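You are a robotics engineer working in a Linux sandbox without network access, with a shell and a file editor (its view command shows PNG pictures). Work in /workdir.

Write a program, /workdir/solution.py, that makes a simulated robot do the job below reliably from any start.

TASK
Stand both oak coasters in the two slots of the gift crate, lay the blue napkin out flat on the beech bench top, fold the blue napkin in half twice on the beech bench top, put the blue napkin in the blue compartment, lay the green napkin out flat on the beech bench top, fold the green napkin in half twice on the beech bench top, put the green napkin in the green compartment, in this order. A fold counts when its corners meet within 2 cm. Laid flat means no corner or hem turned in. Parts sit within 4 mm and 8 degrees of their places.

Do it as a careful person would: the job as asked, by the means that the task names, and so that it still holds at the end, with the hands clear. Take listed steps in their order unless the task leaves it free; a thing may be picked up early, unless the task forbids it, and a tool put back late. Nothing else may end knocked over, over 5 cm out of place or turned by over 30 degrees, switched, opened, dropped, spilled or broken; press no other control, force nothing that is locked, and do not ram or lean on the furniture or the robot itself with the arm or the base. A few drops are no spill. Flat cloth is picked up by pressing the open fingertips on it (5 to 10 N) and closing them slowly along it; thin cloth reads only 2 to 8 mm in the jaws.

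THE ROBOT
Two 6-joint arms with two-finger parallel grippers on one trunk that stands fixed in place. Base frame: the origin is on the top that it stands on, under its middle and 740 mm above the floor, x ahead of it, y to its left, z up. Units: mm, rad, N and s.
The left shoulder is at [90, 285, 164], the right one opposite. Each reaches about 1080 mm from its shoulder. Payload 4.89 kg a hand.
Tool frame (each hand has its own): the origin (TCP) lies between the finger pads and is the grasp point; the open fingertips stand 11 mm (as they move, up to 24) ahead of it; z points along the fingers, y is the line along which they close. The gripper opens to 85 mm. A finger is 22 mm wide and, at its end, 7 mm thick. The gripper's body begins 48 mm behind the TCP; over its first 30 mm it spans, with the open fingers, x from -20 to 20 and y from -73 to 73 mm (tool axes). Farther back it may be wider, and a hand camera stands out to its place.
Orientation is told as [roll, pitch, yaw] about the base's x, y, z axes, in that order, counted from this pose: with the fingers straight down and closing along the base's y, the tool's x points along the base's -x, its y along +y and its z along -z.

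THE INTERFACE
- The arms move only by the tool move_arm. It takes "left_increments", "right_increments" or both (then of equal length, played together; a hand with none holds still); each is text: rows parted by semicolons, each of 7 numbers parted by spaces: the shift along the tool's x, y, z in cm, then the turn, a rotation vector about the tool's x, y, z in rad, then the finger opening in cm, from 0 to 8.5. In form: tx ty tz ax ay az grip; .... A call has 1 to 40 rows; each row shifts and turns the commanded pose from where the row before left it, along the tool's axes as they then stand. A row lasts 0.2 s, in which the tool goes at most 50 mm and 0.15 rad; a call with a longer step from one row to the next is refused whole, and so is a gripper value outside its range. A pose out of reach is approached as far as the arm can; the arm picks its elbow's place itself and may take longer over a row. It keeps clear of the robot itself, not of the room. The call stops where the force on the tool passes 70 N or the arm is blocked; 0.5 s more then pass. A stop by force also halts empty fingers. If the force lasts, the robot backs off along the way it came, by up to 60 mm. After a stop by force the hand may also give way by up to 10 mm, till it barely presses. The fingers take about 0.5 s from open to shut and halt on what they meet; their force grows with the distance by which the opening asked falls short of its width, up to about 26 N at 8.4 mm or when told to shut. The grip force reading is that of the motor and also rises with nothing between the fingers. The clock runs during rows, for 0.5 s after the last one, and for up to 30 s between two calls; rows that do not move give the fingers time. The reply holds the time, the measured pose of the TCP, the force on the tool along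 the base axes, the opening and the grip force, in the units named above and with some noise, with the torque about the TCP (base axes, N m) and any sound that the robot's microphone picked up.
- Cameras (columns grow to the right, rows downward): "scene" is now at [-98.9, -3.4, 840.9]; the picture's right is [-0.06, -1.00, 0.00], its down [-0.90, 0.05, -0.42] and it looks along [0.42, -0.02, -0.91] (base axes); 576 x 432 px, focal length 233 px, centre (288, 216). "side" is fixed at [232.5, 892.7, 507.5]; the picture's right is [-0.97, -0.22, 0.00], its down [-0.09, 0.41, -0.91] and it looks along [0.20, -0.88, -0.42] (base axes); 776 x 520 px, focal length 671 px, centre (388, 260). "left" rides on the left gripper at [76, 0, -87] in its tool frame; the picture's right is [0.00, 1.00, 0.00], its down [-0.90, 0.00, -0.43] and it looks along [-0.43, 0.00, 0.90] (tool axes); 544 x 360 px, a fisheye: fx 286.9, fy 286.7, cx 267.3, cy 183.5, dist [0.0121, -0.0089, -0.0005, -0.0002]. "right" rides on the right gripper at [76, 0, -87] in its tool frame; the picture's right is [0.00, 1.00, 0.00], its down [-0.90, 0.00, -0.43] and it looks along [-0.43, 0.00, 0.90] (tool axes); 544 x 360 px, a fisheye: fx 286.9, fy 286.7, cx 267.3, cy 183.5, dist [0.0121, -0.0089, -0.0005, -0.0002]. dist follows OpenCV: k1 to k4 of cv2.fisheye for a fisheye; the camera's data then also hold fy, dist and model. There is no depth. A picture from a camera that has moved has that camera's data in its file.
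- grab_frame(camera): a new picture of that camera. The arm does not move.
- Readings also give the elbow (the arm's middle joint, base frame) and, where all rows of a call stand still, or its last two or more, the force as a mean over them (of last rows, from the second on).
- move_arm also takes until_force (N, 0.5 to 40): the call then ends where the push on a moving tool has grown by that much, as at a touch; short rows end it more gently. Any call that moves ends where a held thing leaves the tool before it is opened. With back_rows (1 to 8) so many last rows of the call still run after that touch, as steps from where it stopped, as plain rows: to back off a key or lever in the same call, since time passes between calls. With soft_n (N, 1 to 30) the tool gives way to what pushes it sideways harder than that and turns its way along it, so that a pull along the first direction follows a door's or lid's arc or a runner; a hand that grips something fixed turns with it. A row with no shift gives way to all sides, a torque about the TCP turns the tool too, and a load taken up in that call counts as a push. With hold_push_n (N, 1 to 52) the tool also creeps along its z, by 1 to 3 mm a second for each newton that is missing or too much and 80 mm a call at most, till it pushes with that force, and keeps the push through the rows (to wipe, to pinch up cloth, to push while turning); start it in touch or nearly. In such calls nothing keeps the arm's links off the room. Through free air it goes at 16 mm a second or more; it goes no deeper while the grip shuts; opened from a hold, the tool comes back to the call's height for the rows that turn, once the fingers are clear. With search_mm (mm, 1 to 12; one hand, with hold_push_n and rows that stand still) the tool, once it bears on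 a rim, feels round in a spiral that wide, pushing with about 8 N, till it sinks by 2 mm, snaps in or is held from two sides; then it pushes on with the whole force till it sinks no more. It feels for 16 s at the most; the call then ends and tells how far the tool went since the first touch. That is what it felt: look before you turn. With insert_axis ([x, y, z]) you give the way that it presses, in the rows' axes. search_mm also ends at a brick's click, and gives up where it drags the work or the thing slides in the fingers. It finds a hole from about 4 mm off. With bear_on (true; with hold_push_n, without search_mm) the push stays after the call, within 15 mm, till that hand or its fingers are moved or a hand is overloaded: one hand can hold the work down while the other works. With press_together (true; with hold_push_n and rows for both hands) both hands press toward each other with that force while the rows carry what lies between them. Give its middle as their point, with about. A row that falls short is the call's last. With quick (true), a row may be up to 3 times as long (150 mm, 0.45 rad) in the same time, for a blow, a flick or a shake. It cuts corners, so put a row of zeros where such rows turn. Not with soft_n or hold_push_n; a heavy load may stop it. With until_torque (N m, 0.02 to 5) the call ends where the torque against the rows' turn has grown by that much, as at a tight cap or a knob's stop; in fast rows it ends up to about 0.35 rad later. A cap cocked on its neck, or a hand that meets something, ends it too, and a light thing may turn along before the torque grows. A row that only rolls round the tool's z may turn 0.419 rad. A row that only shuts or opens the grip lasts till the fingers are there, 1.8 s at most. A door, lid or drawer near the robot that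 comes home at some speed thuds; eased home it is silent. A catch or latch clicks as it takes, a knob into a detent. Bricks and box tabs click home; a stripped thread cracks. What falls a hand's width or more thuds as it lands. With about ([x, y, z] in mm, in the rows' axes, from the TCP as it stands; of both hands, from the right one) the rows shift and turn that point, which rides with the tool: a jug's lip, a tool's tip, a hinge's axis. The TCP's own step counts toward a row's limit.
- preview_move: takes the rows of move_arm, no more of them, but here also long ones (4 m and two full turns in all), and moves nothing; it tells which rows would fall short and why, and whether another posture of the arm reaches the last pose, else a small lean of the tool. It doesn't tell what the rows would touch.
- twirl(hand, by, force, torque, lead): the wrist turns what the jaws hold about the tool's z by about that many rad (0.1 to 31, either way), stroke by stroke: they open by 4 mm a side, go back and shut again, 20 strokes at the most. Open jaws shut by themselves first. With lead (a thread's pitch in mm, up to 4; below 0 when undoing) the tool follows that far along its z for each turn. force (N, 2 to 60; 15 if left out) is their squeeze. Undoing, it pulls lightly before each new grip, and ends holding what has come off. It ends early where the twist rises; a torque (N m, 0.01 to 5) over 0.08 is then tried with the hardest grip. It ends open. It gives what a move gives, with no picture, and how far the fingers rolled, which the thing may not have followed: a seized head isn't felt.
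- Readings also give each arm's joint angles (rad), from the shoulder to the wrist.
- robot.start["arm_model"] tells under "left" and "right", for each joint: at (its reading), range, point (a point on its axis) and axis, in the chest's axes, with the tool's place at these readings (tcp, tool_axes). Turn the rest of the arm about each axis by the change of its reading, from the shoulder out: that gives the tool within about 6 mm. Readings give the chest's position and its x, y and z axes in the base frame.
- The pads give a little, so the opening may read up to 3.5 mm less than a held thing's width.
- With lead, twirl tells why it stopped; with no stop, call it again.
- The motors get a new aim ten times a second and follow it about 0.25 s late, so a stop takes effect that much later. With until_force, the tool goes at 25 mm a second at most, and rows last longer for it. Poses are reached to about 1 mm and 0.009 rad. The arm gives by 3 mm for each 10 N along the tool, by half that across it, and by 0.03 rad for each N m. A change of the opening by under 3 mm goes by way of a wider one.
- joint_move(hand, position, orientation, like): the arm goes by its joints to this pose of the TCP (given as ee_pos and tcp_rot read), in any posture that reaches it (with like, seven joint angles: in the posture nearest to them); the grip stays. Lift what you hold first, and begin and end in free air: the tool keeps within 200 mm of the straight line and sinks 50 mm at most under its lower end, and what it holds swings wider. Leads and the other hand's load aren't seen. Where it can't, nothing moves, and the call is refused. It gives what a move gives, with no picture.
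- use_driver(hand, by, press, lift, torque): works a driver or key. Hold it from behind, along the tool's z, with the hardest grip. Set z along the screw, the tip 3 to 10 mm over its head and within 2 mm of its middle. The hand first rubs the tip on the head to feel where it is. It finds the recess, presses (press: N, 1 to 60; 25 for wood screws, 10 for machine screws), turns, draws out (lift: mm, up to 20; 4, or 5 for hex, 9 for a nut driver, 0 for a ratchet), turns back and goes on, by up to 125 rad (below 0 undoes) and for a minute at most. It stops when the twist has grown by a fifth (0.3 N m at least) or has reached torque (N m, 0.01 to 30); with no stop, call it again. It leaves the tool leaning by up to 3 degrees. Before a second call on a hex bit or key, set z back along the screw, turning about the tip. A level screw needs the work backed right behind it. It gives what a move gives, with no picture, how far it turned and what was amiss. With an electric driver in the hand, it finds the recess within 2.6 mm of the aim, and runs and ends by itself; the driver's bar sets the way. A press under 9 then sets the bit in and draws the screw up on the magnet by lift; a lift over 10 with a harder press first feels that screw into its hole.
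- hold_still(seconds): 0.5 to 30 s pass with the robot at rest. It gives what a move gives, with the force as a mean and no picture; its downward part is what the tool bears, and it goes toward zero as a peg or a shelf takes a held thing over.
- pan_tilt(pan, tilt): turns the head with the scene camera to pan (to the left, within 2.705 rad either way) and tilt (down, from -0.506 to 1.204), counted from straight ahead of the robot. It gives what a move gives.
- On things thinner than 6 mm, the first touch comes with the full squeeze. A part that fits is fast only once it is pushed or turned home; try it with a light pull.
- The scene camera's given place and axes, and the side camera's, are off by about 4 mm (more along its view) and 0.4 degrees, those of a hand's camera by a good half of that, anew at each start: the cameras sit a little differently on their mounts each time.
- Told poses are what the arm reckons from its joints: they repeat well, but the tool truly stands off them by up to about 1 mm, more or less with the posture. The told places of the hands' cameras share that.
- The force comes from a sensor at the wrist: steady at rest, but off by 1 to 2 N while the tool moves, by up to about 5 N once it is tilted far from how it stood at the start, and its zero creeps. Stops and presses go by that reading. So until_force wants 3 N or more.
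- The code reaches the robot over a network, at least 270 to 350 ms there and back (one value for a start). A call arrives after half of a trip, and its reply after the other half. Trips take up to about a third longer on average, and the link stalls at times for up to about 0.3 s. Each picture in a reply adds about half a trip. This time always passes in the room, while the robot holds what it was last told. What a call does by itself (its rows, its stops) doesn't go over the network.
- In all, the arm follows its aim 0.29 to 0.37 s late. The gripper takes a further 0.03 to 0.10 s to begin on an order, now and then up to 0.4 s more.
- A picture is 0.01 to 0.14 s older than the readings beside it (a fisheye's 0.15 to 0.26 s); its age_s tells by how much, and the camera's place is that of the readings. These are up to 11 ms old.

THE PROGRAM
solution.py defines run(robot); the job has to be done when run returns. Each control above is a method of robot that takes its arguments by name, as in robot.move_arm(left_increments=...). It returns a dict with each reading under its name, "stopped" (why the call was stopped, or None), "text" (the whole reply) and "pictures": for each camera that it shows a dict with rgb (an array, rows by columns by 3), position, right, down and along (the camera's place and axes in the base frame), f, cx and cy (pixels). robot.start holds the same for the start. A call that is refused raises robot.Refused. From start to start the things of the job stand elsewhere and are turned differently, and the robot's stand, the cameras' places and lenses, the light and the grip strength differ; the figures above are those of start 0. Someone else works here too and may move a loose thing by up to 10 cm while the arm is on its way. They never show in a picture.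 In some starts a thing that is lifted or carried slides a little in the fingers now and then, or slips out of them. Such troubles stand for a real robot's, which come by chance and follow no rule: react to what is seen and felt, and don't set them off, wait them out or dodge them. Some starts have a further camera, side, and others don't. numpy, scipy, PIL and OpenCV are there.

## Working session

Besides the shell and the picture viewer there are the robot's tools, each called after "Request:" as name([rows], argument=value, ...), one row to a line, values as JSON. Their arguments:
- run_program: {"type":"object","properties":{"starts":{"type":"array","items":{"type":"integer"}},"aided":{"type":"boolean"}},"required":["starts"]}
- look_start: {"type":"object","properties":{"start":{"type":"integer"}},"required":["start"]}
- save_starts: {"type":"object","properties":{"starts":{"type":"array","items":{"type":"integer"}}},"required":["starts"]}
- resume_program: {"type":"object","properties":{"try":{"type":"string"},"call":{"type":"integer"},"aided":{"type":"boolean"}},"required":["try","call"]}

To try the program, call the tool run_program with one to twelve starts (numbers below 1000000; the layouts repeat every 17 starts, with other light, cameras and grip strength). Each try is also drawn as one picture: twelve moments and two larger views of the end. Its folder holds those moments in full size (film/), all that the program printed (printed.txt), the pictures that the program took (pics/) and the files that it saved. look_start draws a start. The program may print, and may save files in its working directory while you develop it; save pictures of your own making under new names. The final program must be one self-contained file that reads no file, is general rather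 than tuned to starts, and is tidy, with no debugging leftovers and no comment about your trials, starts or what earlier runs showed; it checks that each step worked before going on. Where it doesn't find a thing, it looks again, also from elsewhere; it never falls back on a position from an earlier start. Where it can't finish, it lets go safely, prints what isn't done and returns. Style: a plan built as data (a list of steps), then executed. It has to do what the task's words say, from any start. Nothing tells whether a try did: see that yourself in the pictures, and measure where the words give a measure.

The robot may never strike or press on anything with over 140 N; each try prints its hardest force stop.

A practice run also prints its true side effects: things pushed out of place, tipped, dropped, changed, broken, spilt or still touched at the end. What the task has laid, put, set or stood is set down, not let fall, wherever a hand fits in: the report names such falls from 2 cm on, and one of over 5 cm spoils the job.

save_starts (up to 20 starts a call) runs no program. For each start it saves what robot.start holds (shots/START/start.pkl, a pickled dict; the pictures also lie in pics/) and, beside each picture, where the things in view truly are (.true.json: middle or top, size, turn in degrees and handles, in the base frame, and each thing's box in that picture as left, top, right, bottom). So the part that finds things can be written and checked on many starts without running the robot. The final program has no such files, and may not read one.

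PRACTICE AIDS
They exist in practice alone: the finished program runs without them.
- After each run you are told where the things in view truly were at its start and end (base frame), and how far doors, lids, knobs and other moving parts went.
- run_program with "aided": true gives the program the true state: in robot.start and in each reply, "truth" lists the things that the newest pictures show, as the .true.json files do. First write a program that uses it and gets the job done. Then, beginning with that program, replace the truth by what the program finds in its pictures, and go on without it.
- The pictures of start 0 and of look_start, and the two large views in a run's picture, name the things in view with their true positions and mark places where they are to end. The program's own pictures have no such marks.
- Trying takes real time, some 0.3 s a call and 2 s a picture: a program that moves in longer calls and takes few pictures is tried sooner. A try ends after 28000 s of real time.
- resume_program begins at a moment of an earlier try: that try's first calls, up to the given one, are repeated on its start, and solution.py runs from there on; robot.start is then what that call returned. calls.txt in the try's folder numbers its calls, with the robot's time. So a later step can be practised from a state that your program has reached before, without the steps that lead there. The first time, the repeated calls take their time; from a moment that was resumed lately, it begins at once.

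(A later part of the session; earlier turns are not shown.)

```bash
cd /workdir; cat src/coasters.py; for s in 134 137; do echo == $s; cut -c1-200 runs/056_start$s/log.txt | grep -v "^crate\|^spot\|^gains" | head -42; done
```

```text
from bench import *  #src
# ---------------------------------------------------------------- the coasters

GRASP_Z, CARRY_Z = COASTER_TOP - 2, 200.0
SEATED_BELOW = 107.0  # height of the TCP; a coaster that rests on the crate's rim holds it near 124
SHIFTS = sorted(grid([0, 3, -3, 6, -6], [0, 1.3, -1.3, 2.6, -2.6]).reshape(-1, 2),
                key=lambda shift: length(shift / [3.2, 1.3]))[:15]


class Coasters:
    """Takes the coasters from their holder and stands them in the slots, with the left hand."""

    def __init__(self, bench):
        self.bench, self.arms = bench, bench.arms
        self.edge_colour = None
        self.taken_from = None  # where the coaster in the hand stood

    def stands_in(self, slot):
        """Whether a coaster hides the pale block at the far end of a slot."""
        self.bench.look_at_crate()
        say(self.arms, "slots", "oak coaster", [])  #dev
        return self.bench.crate_colour(np.arange(52.0, 66.0), slot + np.arange(-3.0, 4.0))[0] < -0.45

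    def look_for(self, guess, reach, turns):
        view = self.bench.look("left")
        offs = (log_colours(view) - self.edge_colour) / [0.35, 0.075, 0.2]
        likeness = np.exp(-0.5 * (offs ** 2).sum(-1)).astype(np.float32)
        view.blank(likeness, self.bench.crate, CRATE + 6, [0, RIM_TOP])
        view.blank(likeness, self.bench.crate, (52, 24), [RIM_TOP, COASTER_TOP + 4])
        edge = find_edge(view, likeness, guess, reach, turns)
        log("edge", edge.middle, "%.1f deg, score %.2f" % (np.degrees(edge.yaw), edge.score), "true", truth(self.arms, "oak coaster"))  #dev
        return edge if edge.score > 0.3 else None

    def look_closely(self, edge):
        """Follows a coaster until a look from just above finds it where it is expected."""
        for _ in range(4):
            yaw = nearest_angle(edge.yaw, 0, np.pi)
            place = np.minimum(edge.middle + 22 * heading(yaw), [665, np.inf])
            self.arms.route({"left": Pose([*place, 165], turned(yaw), 60)})
            guess = Place(edge.middle, yaw)
            edge = self.look_for(guess, 16, degrees_within(15, 5)) or self.look_for(guess, 120, degrees_within(45, 5))
            if edge is None or length(edge.middle - guess.middle) < 12:
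                return edge
        return None

    def find(self):
        """A coaster that stands outside the crate."""
        y = self.bench.crate.middle[1]
        for spot in ((500, y + 450), (480, y + 300), (380, y + 400), (500, y + 550), (330, y + 100)):
            self.arms.route({"left": Pose([spot[0] + 20, spot[1] - 20, 300], turned(0, 0.3), OPEN)})
            edge = self.look_for(Place(spot, 0), 200, degrees_within(90, 6))
            edge = edge and self.look_closely(edge)
            if edge:
                return edge
        raise Trouble("no upright coaster is to be seen outside the crate")

    def take(self):
        arms, edge = self.arms, self.find()
        grasp = Pose([*edge.middle, GRASP_Z], turned(edge.yaw), 36)
        arms.route({"left": grasp.but(z=135)})
        if arms.move({"left": grasp}, step=5, until_force=6):
            raise Trouble("a finger met something beside the coaster")
        arms.move({"left": grasp.but(grip=0)})
        say(arms, "grasp", "oak coaster", ["left"])  #dev
        if not 6 < arms.opening("left") < 14:
            raise Trouble("the fingers did not shut on a coaster")
        arms.holding["left"], self.taken_from = 5.0, edge
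        self.bench.obstacles.append((edge, (58, 30)))
        arms.move({"left": grasp.but(z=125, grip=0)}, step=8)
        arms.route({"left": grasp.but(z=CARRY_Z, grip=0)}, step=30)

    def lower_into(self, slot):
        """Feels for a slot with the held coaster and lets go once it is seated."""
        arms = self.arms
        for shift in SHIFTS:
            over = Pose([*slot.at(shift), arms.aim["left"].pos[2]], turned(slot.yaw), 0)
            arms.move({"left": over}, step=20)
            arms.move({"left": over.but(z=88)}, step=4, until_force=6)
            say(arms, "lowered %s" % shift, "oak coaster", ["left"])  #dev
            reached = arms.aim["left"]
            if reached.pos[2] < SEATED_BELOW:
                self.let_go()
                return True
            arms.move({"left": reached.but(z=max(reached.pos[2], 124) + 5)}, step=10)
        arms.route({"left": arms.aim["left"].but(z=CARRY_Z)})
        return False

    def let_go(self):
        self.arms.holding.clear()
        self.taken_from, loose = None, self.arms.aim["left"].but(grip=17)
        self.arms.move({"left": loose})
        self.arms.move({"left": loose.but(z=145)}, step=12)
        self.arms.route({"left": loose.but(z=CARRY_Z, grip=OPEN)})

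    def put_back(self):
        """Returns a coaster that is still in the hand to its holder."""
        if self.taken_from and self.arms.holding:
            self.arms.route({"left": self.arms.aim["left"].but(z=CARRY_Z)},
                            {"left": Pose([*self.taken_from.middle, CARRY_Z], turned(self.taken_from.yaw), 0)})
            if not self.lower_into(self.taken_from):
                self.arms.move({"left": self.arms.aim["left"].but(z=88)}, step=4, until_force=6)
                self.let_go()
        self.taken_from = None

    def stand(self, slot):
        middle_wall = self.bench.crate_colour(np.arange(-80.0, 80.0), np.arange(-2.0, 3.0))
        if self.edge_colour is None:
            self.edge_colour = middle_wall + [0.14, -0.07, 0.12]
        self.take()
        for _ in range(2):
            crate = self.bench.look_at_crate()
            if self.lower_into(Place(crate.at([0, slot]), crate.yaw)):
                return
        raise Trouble("the coaster does not go into its slot")
== 134
ACT find the crate t 0.0 call 0
camera error [0.7 4.1]
DONE find the crate t 13.4 call 5
slots t 15.9  TRUE [([435.0,515.0,53.0],6.0,0),([429.0,571.0,53.0],6.0,0)]
ACT stand a coaster in the right slot t 15.9 call 7
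edge [429.5 569.5] 7.0 deg, score 0.56 true [([435.0, 515.0, 53.0], 6.0, 0), ([429.0, 571.0, 53.0], 6.0, 0)]
edge [425.9 569.6] 6.9 deg, score 0.59 true [([435.0, 515.0, 53.0], 6.0, 0), ([429.0, 571.0, 53.0], 6.0, 0)]
grasp t 29.6 L [426, 570, 96] o10.1 f[0, 0, 0] TRUE [([435.0,515.0,53.0],6.0,0),([429.0,571.0,53.0],7.0,0)]
lowered [0. 0.] t 44.9 L [475, 12, 108] o10.1 f[0, -1, 1] TRUE [([435.0,515.0,53.0],6.0,0),([477.0,12.0,52.0],0.0,2)]
lowered [3. 0.] t 50.0 L [476, 12, 108] o10.1 f[-3, 0, 1] TRUE [([435.0,515.0,53.0],6.0,0),([478.0,12.0,53.0],0.0,2)]
lowered [-3.  0.] t 55.1 L [473, 12, 108] o10.1 f[0, 0, 1] TRUE [([435.0,515.0,53.0],6.0,0),([476.0,12.0,52.0],0.0,1)]
lowered [0.  1.3] t 60.3 L [474, 13, 108] o10.1 f[0, 0, 1] TRUE [([435.0,515.0,53.0],6.0,0),([477.0,13.0,52.0],0.0,1)]
lowered [ 0.  -1.3] t 65.3 L [474, 11, 108] o10.1 f[0, 0, 0] TRUE [([435.0,515.0,53.0],6.0,0),([476.0,12.0,52.0],0.0,2)]
lowered [3.  1.3] t 70.5 L [477, 12, 109] o10.1 f[-3, -1, 1] TRUE [([435.0,515.0,53.0],6.0,0),([478.0,13.0,53.0],0.0,3)]
lowered [ 3.  -1.3] t 75.6 L [478, 11, 108] o10.1 f[-3, 0, 1] TRUE [([435.0,515.0,53.0],6.0,0),([480.0,11.0,52.0],0.0,2)]
lowered [-3.   1.3] t 80.7 L [473, 13, 108] o10.1 f[0, -1, 0] TRUE [([435.0,515.0,53.0],6.0,0),([476.0,13.0,52.0],0.0,1)]
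lowered [-3.  -1.3] t 86.0 L [473, 11, 108] o10.1 f[2, 0, 0] TRUE [([435.0,515.0,53.0],6.0,0),([475.0,11.0,52.0],0.0,1)]
lowered [6. 0.] t 91.1 L [478, 12, 109] o10.1 f[-3, 0, 1] TRUE [([435.0,515.0,53.0],6.0,0),([479.0,12.0,53.0],0.0,3)]
lowered [-6.  0.] t 96.1 L [471, 12, 107] o10.1 f[1, 0, 1] TRUE [([435.0,515.0,53.0],6.0,0),([474.0,12.0,51.0],0.0,0)]
lowered [0.  2.6] t 101.3 L [474, 14, 108] o10.1 f[0, -1, 0] TRUE [([435.0,515.0,53.0],6.0,0),([476.0,13.0,53.0],0.0,3)]
lowered [ 0.  -2.6] t 106.4 L [476, 11, 108] o10.1 f[0, 0, 1] TRUE [([435.0,515.0,53.0],6.0,0),([477.0,11.0,52.0],0.0,2)]
lowered [6.  1.3] t 111.5 L [480, 13, 109] o10.1 f[-3, 0, 2] TRUE [([435.0,515.0,53.0],6.0,0),([481.0,12.0,53.0],0.0,3)]
lowered [ 6.  -1.3] t 116.7 L [481, 11, 108] o10.1 f[-3, 0, 0] TRUE [([435.0,515.0,53.0],6.0,0),([482.0,11.0,52.0],0.0,2)]
lowered [0. 0.] t 129.4 L [480, 12, 108] o10.1 f[0, -1, 0] TRUE [([435.0,515.0,53.0],6.0,0),([482.0,12.0,52.0],0.0,2)]
lowered [3. 0.] t 134.5 L [482, 11, 109] o10.1 f[-3, 0, 1] TRUE [([435.0,515.0,53.0],6.0,0),([483.0,11.0,53.0],1.0,3)]
lowered [-3.  0.] t 139.6 L [477, 12, 108] o10.1 f[0, -1, 0] TRUE [([435.0,515.0,53.0],6.0,0),([480.0,12.0,52.0],0.0,2)]
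lowered [0.  1.3] t 144.7 L [480, 13, 108] o10.1 f[-1, -1, 0] TRUE [([435.0,515.0,53.0],6.0,0),([481.0,13.0,52.0],0.0,2)]
lowered [ 0.  -1.3] t 149.7 L [479, 11, 108] o10.1 f[0, 0, 0] TRUE [([435.0,515.0,53.0],6.0,0),([481.0,11.0,52.0],0.0,2)]
lowered [3.  1.3] t 154.8 L [482, 13, 109] o10.1 f[0, 0, 0] TRUE [([435.0,515.0,53.0],6.0,0),([483.0,12.0,53.0],0.0,2)]
lowered [ 3.  -1.3] t 159.9 L [482, 10, 109] o10.1 f[-4, 0, 1] TRUE [([435.0,515.0,53.0],6.0,0),([483.0,11.0,53.0],0.0,3)]
lowered [-3.   1.3] t 165.0 L [478, 12, 108] o10.1 f[0, 0, 0] TRUE [([435.0,515.0,53.0],6.0,0),([480.0,12.0,52.0],0.0,2)]
lowered [-3.  -1.3] t 170.2 L [477, 11, 108] o10.1 f[1, -1, 1] TRUE [([435.0,515.0,53.0],6.0,0),([480.0,11.0,52.0],0.0,2)]
lowered [6. 0.] t 175.2 L [484, 11, 109] o10.1 f[-2, 0, 0] TRUE [([435.0,515.0,53.0],6.0,0),([485.0,11.0,53.0],0.0,3)]
lowered [-6.  0.] t 180.2 L [476, 12, 107] o10.1 f[2, 0, 0] TRUE [([435.0,515.0,53.0],6.0,0),([479.0,11.0,52.0],0.0,1)]
lowered [0.  2.6] t 185.3 L [478, 14, 109] o10.1 f[0, -1, 1] TRUE [([435.0,515.0,53.0],6.0,0),([479.0,13.0,53.0],0.0,3)]
lowered [ 0.  -2.6] t 190.6 L [479, 10, 109] o10.1 f[-1, 0, 1] TRUE [([435.0,515.0,53.0],6.0,0),([481.0,11.0,53.0],0.0,3)]
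lowered [6.  1.3] t 195.5 L [485, 13, 109] o10.1 f[0, 0, 1] TRUE [([435.0,515.0,53.0],6.0,0),([486.0,12.0,53.0],0.0,3)]
lowered [ 6.  -1.3] t 200.4 L [485, 10, 109] o10.1 f[-2, 0, 2] TRUE [([435.0,515.0,53.0],6.0,0),([487.0,11.0,53.0],1.0,3)]
TROUBLE stand a coaster in the right slot the coaster does not go into its slot
lowered [0. 0.] t 211.0 L [429, 569, 182] o10.1 f[0, -1, 1] TRUE [([426.0,594.0,85.0],7.0,63),([431.0,569.0,126.0],7.0,2)]
lowered [3. 0.] t 214.9 L [429, 570, 182] o10.1 f[1, -1, 2] TRUE [([426.0,596.0,85.0],7.0,64),([431.0,570.0,126.0],7.0,2)]
lowered [-3.  0.] t 218.7 L [423, 569, 183] o10.1 f[1, 0, 1] TRUE [([426.0,596.0,85.0],7.0,64),([425.0,569.0,126.0],7.0,2)]
== 137
ACT find the crate t 0.0 call 0
camera error [-3.8  0.7]
DONE find the crate t 13.3 call 5
slots t 15.9  TRUE [([513.0,430.0,53.0],-33.0,0),([543.0,476.0,53.0],-33.0,0)]
ACT stand a coaster in the right slot t 15.9 call 7
edge [544.9 474. ] -32.5 deg, score 0.64 true [([513.0, 430.0, 53.0], -33.0, 0), ([543.0, 476.0, 53.0], -33.0, 0)]
edge [543.8 476.4] -33.0 deg, score 0.67 true [([513.0, 430.0, 53.0], -33.0, 0), ([543.0, 476.0, 53.0], -33.0, 0)]
grasp t 29.8 L [543, 476, 96] o10.1 f[0, 0, 1] TRUE [([513.0,430.0,53.0],-33.0,0),([543.0,476.0,53.0],-33.0,0)]
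lowered [0. 0.] t 44.3 L [476, -38, 124] o10.1 f[0, 1, 1] TRUE [([513.0,430.0,53.0],-33.0,0),([476.0,-38.0,81.0],0.0,0)]
lowered [3. 0.] t 48.4 L [478, -39, 120] o10.1 f[-1, 0, 1] TRUE [([513.0,430.0,53.0],-33.0,0),([479.0,-38.0,78.0],0.0,1)]
lowered [-3.  0.] t 53.8 L [474, -38, 94] o10.1 f[0, 0, 0] TRUE [([513.0,430.0,53.0],-33.0,0),([474.0,-38.0,51.0],0.0,0)]
slots t 60.1  TRUE [([513.0,430.0,53.0],-33.0,0),([474.0,-38.0,51.0],0.0,0)]
DONE stand a coaster in the right slot t 60.1 call 31
slots t 62.7  TRUE [([513.0,430.0,53.0],-33.0,0),([474.0,-38.0,51.0],0.0,0)]
ACT stand a coaster in the left slot t 62.7 call 33
edge [514.2 427.8] -32.8 deg, score 0.63 true [([513.0, 430.0, 53.0], -33.0, 0), ([474.0, -38.0, 51.0], 0.0, 0)]
edge [512.5 429.8] -33.0 deg, score 0.65 true [([513.0, 430.0, 53.0], -33.0, 0), ([474.0, -38.0, 51.0], 0.0, 0)]
grasp t 75.7 L [513, 429, 96] o10.1 f[-1, 0, 1] TRUE [([513.0,430.0,53.0],-33.0,0),([474.0,-38.0,51.0],0.0,0)]
TROUBLE stand a coaster in the left slot the left hand lost its hold
slots t 86.9  TRUE [([448.0,372.0,6.0],-39.0,90),([474.0,-38.0,51.0],0.0,0)]
ACT stand a coaster in the left slot t 86.9 call 45
edge [509.6 421.2] -32.9 deg, score 0.27 true [([448.0, 372.0, 6.0], -39.0, 90), ([474.0, -38.0, 51.0], 0.0, 0)]
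edge [499.8 377.1] -32.9 deg, score 0.23 true [([448.0, 372.0, 6.0], -39.0, 90), ([474.0, -38.0, 51.0], 0.0, 0)]
edge [474.8 401.2] -33.2 deg, score 0.19 true [([448.0, 372.0, 6.0], -39.0, 90), ([474.0, -38.0, 51.0], 0.0, 0)]
edge [533.2 479.7] -33.2 deg, score 0.28 true [([448.0, 372.0, 6.0], -39.0, 90), ([474.0, -38.0, 51.0], 0.0, 0)]
edge [270.3 257.4] -12.6 deg, score 0.14 true [([448.0, 372.0, 6.0], -39.0, 90), ([474.0, -38.0, 51.0], 0.0, 0)]
TROUBLE stand a coaster in the left slot no upright coaster is to be seen outside the crate
slots t 111.5  TRUE [([448.0,372.0,6.0],-39.0,90),([474.0,-38.0,51.0],0.0,0)]
ACT stand a coaster in the left slot t 111.5 call 58
edge [510.3 421. ] -33.1 deg, score 0.28 true [([448.0, 372.0, 6.0], -39.0, 90), ([474.0, -38.0, 51.0], 0.0, 0)]
edge [500.2 377.2] -32.8 deg, score 0.21 true [([448.0, 372.0, 6.0], -39.0, 90), ([474.0, -38.0, 51.0], 0.0, 0)]
edge [474.9 401.7] -33.2 deg, score 0.20 true [([448.0, 372.0, 6.0], -39.0, 90), ([474.0, -38.0, 51.0], 0.0, 0)]
edge [533.  479.8] -33.3 deg, score 0.42 true [([448.0, 372.0, 6.0], -39.0, 90), ([474.0, -38.0, 51.0], 0.0, 0)]
edge [526.3 486.2] -34.0 deg, score 0.18 true [([448.0, 372.0, 6.0], -39.0, 90), ([474.0, -38.0, 51.0], 0.0, 0)]
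edge [575.7 386.5] -48.0 deg, score 0.23 true [([448.0, 372.0, 6.0], -39.0, 90), ([474.0, -38.0, 51.0], 0.0, 0)]
edge [270.8 257. ] -12.8 deg, score 0.13 true [([448.0, 372.0, 6.0], -39.0, 90), ([474.0, -38.0, 51.0], 0.0, 0)]
TROUBLE stand a coaster in the left slot no upright coaster is to be seen outside the crate
slots t 140.7  TRUE [([448.0,372.0,6.0],-39.0,90),([474.0,-38.0,51.0],0.0,0)]
ACT stand a coaster in the left slot t 140.7 call 74
edge [510.2 421.3] -33.0 deg, score 0.27 true [([448.0, 372.0, 6.0], -39.0, 90), ([474.0, -38.0, 51.0], 0.0, 0)]
edge [499.6 377.4] -32.9 deg, score 0.23 true [([448.0, 372.0, 6.0], -39.0, 90), ([474.0, -38.0, 51.0], 0.0, 0)]
edge [475.1 401.5] -33.1 deg, score 0.19 true [([448.0, 372.0, 6.0], -39.0, 90), ([474.0, -38.0, 51.0], 0.0, 0)]
```

```bash
cd /workdir && ls && wc -l src/*.py
```

```text
exp
pics
runs
shots
solution.py
src
src_old
start0
tools
view
  130 src/bench.py
  114 src/coasters.py
   57 src/dev.py
    6 src/devrun.py
  168 src/geo.py
   38 src/kin.py
  178 src/motion.py
  621 src/napkin.py
   68 src/plan.py
  241 src/sight.py
 1621 total
```

```bash
cd /workdir && cat src/coasters.py && cat src/plan.py
```

```text
from bench import *  #src
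# ---------------------------------------------------------------- the coasters

GRASP_Z, CARRY_Z = COASTER_TOP - 2, 200.0
SEATED_BELOW = 107.0  # height of the TCP; a coaster that rests on the crate's rim holds it near 124
SHIFTS = sorted(grid([0, 3, -3, 6, -6], [0, 1.3, -1.3, 2.6, -2.6]).reshape(-1, 2),
                key=lambda shift: length(shift / [3.2, 1.3]))[:15]


class Coasters:
    """Takes the coasters from their holder and stands them in the slots, with the left hand."""

    def __init__(self, bench):
        self.bench, self.arms = bench, bench.arms
        self.edge_colour = None
        self.taken_from = None  # where the coaster in the hand stood

    def stands_in(self, slot):
        """Whether a coaster hides the pale block at the far end of a slot."""
        self.bench.look_at_crate()
        say(self.arms, "slots", "oak coaster", [])  #dev
        return self.bench.crate_colour(np.arange(52.0, 66.0), slot + np.arange(-3.0, 4.0))[0] < -0.45

    def look_for(self, guess, reach, turns):
        view = self.bench.look("left")
        offs = (log_colours(view) - self.edge_colour) / [0.35, 0.075, 0.2]
        likeness = np.exp(-0.5 * (offs ** 2).sum(-1)).astype(np.float32)
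        view.blank(likeness, self.bench.crate, CRATE + 6, [0, RIM_TOP])
        view.blank(likeness, self.bench.crate, (52, 24), [RIM_TOP, COASTER_TOP + 4])
        edge = find_edge(view, likeness, guess, reach, turns)
        log("edge", edge.middle, "%.1f deg, score %.2f" % (np.degrees(edge.yaw), edge.score), "true", truth(self.arms, "oak coaster"))  #dev
        return edge if edge.score > 0.3 else None

    def look_closely(self, edge):
        """Follows a coaster until a look from just above finds it where it is expected."""
        for _ in range(4):
            yaw = nearest_angle(edge.yaw, 0, np.pi)
            place = np.minimum(edge.middle + 22 * heading(yaw), [665, np.inf])
            self.arms.route({"left": Pose([*place, 165], turned(yaw), 60)})
            guess = Place(edge.middle, yaw)
            edge = self.look_for(guess, 16, degrees_within(15, 5)) or self.look_for(guess, 120, degrees_within(45, 5))
            if edge is None or length(edge.middle - guess.middle) < 12:
                return edge
        return None

    def find(self):
        """A coaster that stands outside the crate."""
        y = self.bench.crate.middle[1]
        for spot in ((500, y + 450), (480, y + 300), (380, y + 400), (500, y + 550), (330, y + 100)):
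            self.arms.route({"left": Pose([spot[0] + 20, spot[1] - 20, 300], turned(0, 0.3), OPEN)})
            edge = self.look_for(Place(spot, 0), 200, degrees_within(90, 6))
            edge = edge and self.look_closely(edge)
            if edge:
                return edge
        raise Trouble("no upright coaster is to be seen outside the crate")

    def take(self):
        arms, edge = self.arms, self.find()
        grasp = Pose([*edge.middle, GRASP_Z], turned(edge.yaw), 36)
        arms.route({"left": grasp.but(z=135)})
        if arms.move({"left": grasp}, step=5, until_force=6):
            raise Trouble("a finger met something beside the coaster")
        arms.move({"left": grasp.but(grip=0)})
        say(arms, "grasp", "oak coaster", ["left"])  #dev
        if not 6 < arms.opening("left") < 14:
            raise Trouble("the fingers did not shut on a coaster")
        arms.holding["left"], self.taken_from = 5.0, edge
        self.bench.obstacles.append((edge, (58, 30)))
        arms.move({"left": grasp.but(z=125, grip=0)}, step=8)
        arms.route({"left": grasp.but(z=CARRY_Z, grip=0)}, step=30)

    def lower_into(self, slot):
        """Feels for a slot with the held coaster and lets go once it is seated."""
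        arms = self.arms
        for shift in SHIFTS:
            over = Pose([*slot.at(shift), arms.aim["left"].pos[2]], turned(slot.yaw), 0)
            arms.move({"left": over}, step=20)
            arms.move({"left": over.but(z=88)}, step=4, until_force=6)
            say(arms, "lowered %s" % shift, "oak coaster", ["left"])  #dev
            reached = arms.aim["left"]
            if reached.pos[2] < SEATED_BELOW:
                self.let_go()
                return True
            arms.move({"left": reached.but(z=max(reached.pos[2], 124) + 5)}, step=10)
        arms.route({"left": arms.aim["left"].but(z=CARRY_Z)})
        return False

    def let_go(self):
        self.arms.holding.clear()
        self.taken_from, loose = None, self.arms.aim["left"].but(grip=17)
        self.arms.move({"left": loose})
        self.arms.move({"left": loose.but(z=145)}, step=12)
        self.arms.route({"left": loose.but(z=CARRY_Z, grip=OPEN)})

    def put_back(self):
        """Returns a coaster that is still in the hand to its holder."""
        if self.taken_from and self.arms.holding:
            self.arms.route({"left": self.arms.aim["left"].but(z=CARRY_Z)},
                            {"left": Pose([*self.taken_from.middle, CARRY_Z], turned(self.taken_from.yaw), 0)})
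            if not self.lower_into(self.taken_from):
                self.arms.move({"left": self.arms.aim["left"].but(z=88)}, step=4, until_force=6)
                self.let_go()
        self.taken_from = None

    def stand(self, slot):
        middle_wall = self.bench.crate_colour(np.arange(-80.0, 80.0), np.arange(-2.0, 3.0))
        if self.edge_colour is None:
            self.edge_colour = middle_wall + [0.14, -0.07, 0.12]
        self.take()
        for _ in range(2):
            crate = self.bench.look_at_crate()
            if self.lower_into(Place(crate.at([0, slot]), crate.yaw)):
                return
        raise Trouble("the coaster does not go into its slot")
from coasters import *  #src
from napkin import *  #src
# ---------------------------------------------------------------- the plan

# act is repeated until done tells so, at most tries times. Should ready no longer hold, the plan goes back by so many steps.
Step = namedtuple("Step", "text act done tries ready back", defaults=[lambda: True, 0])


def make_plan(bench, coasters, moves):
    plan = [Step("find the crate", bench.check_camera, lambda: bench.camera_checked, 3)]
    for name, slot in (("right", -SLOT_Y), ("left", SLOT_Y)):
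        plan.append(Step(f"stand a coaster in the {name} slot",
                         partial(coasters.stand, slot), partial(coasters.stands_in, slot), 5))
    plan.append(Step("look the bench over", bench.note_backgrounds, lambda: len(bench.backdrops) == len(HANDS), 3))
    for colour in ("blue", "green"):
        napkin, name = Napkin(moves, colour), f"the {colour} napkin"
        plan += [Step(f"lay {name} out flat", napkin.open_up, napkin.is_flat, 30),
                 Step(f"fold {name} in half", napkin.fold_once, napkin.is_halved, 8, napkin.is_flat, 1),
                 Step(f"fold {name} in half again", napkin.fold_again, napkin.is_quartered, 10, napkin.is_halved, 2),
                 Step(f"put {name} in its compartment", napkin.stow, napkin.is_stowed, 6, napkin.is_quartered, 3)]
    return plan


def let_go(arms, coasters, moves):
    """Sets down whatever is still held and takes both hands aside."""
    for _ in range(3):
        try:
            coasters.put_back()
            moves.set_down()
            return arms.park()
        except (Trouble, arms.robot.Refused) as trouble:
            print("While letting go:", trouble)
            log("LETGO", trouble)  #dev


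def run(robot):
    arms = Arms(robot)
    bench = Bench(arms)
    coasters, moves = Coasters(bench), ClothMoves(bench)
    plan = make_plan(bench, coasters, moves)
    index, tries_left = 0, [step.tries for step in plan]
    index = dev_start(arms, bench, plan)  #dev
    while index < len(plan):
        step = plan[index]
        if arms.reply["t"] > VAR["limit"]: break  #dev
        try:
            if step.done():
                log("DONE", step.text, "t", arms.reply["t"], "call", CALLS[0])  #dev
                index += 1
            elif tries_left[index] <= 0:
                break
            elif not step.ready():
                log("BACK from", step.text, "call", CALLS[0])  #dev
                index -= step.back
            else:
                log("ACT", step.text, "t", arms.reply["t"], "call", CALLS[0])  #dev
                step.act()
                tries_left[index] -= 1
        except (Trouble, robot.Refused) as trouble:
            print(f"Trouble at '{step.text}': {trouble}")  #final
            log("TROUBLE", step.text, trouble)  #dev
            let_go(arms, coasters, moves)
            tries_left[index] -= 1
            if tries_left[index] < 0:
                break
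    let_go(arms, coasters, moves)
    print("Not done: " + "; ".join(step.text for step in plan[index:]) if index < len(plan) else "All done.")
    log("END", index, "t", arms.reply["t"])  #dev
```

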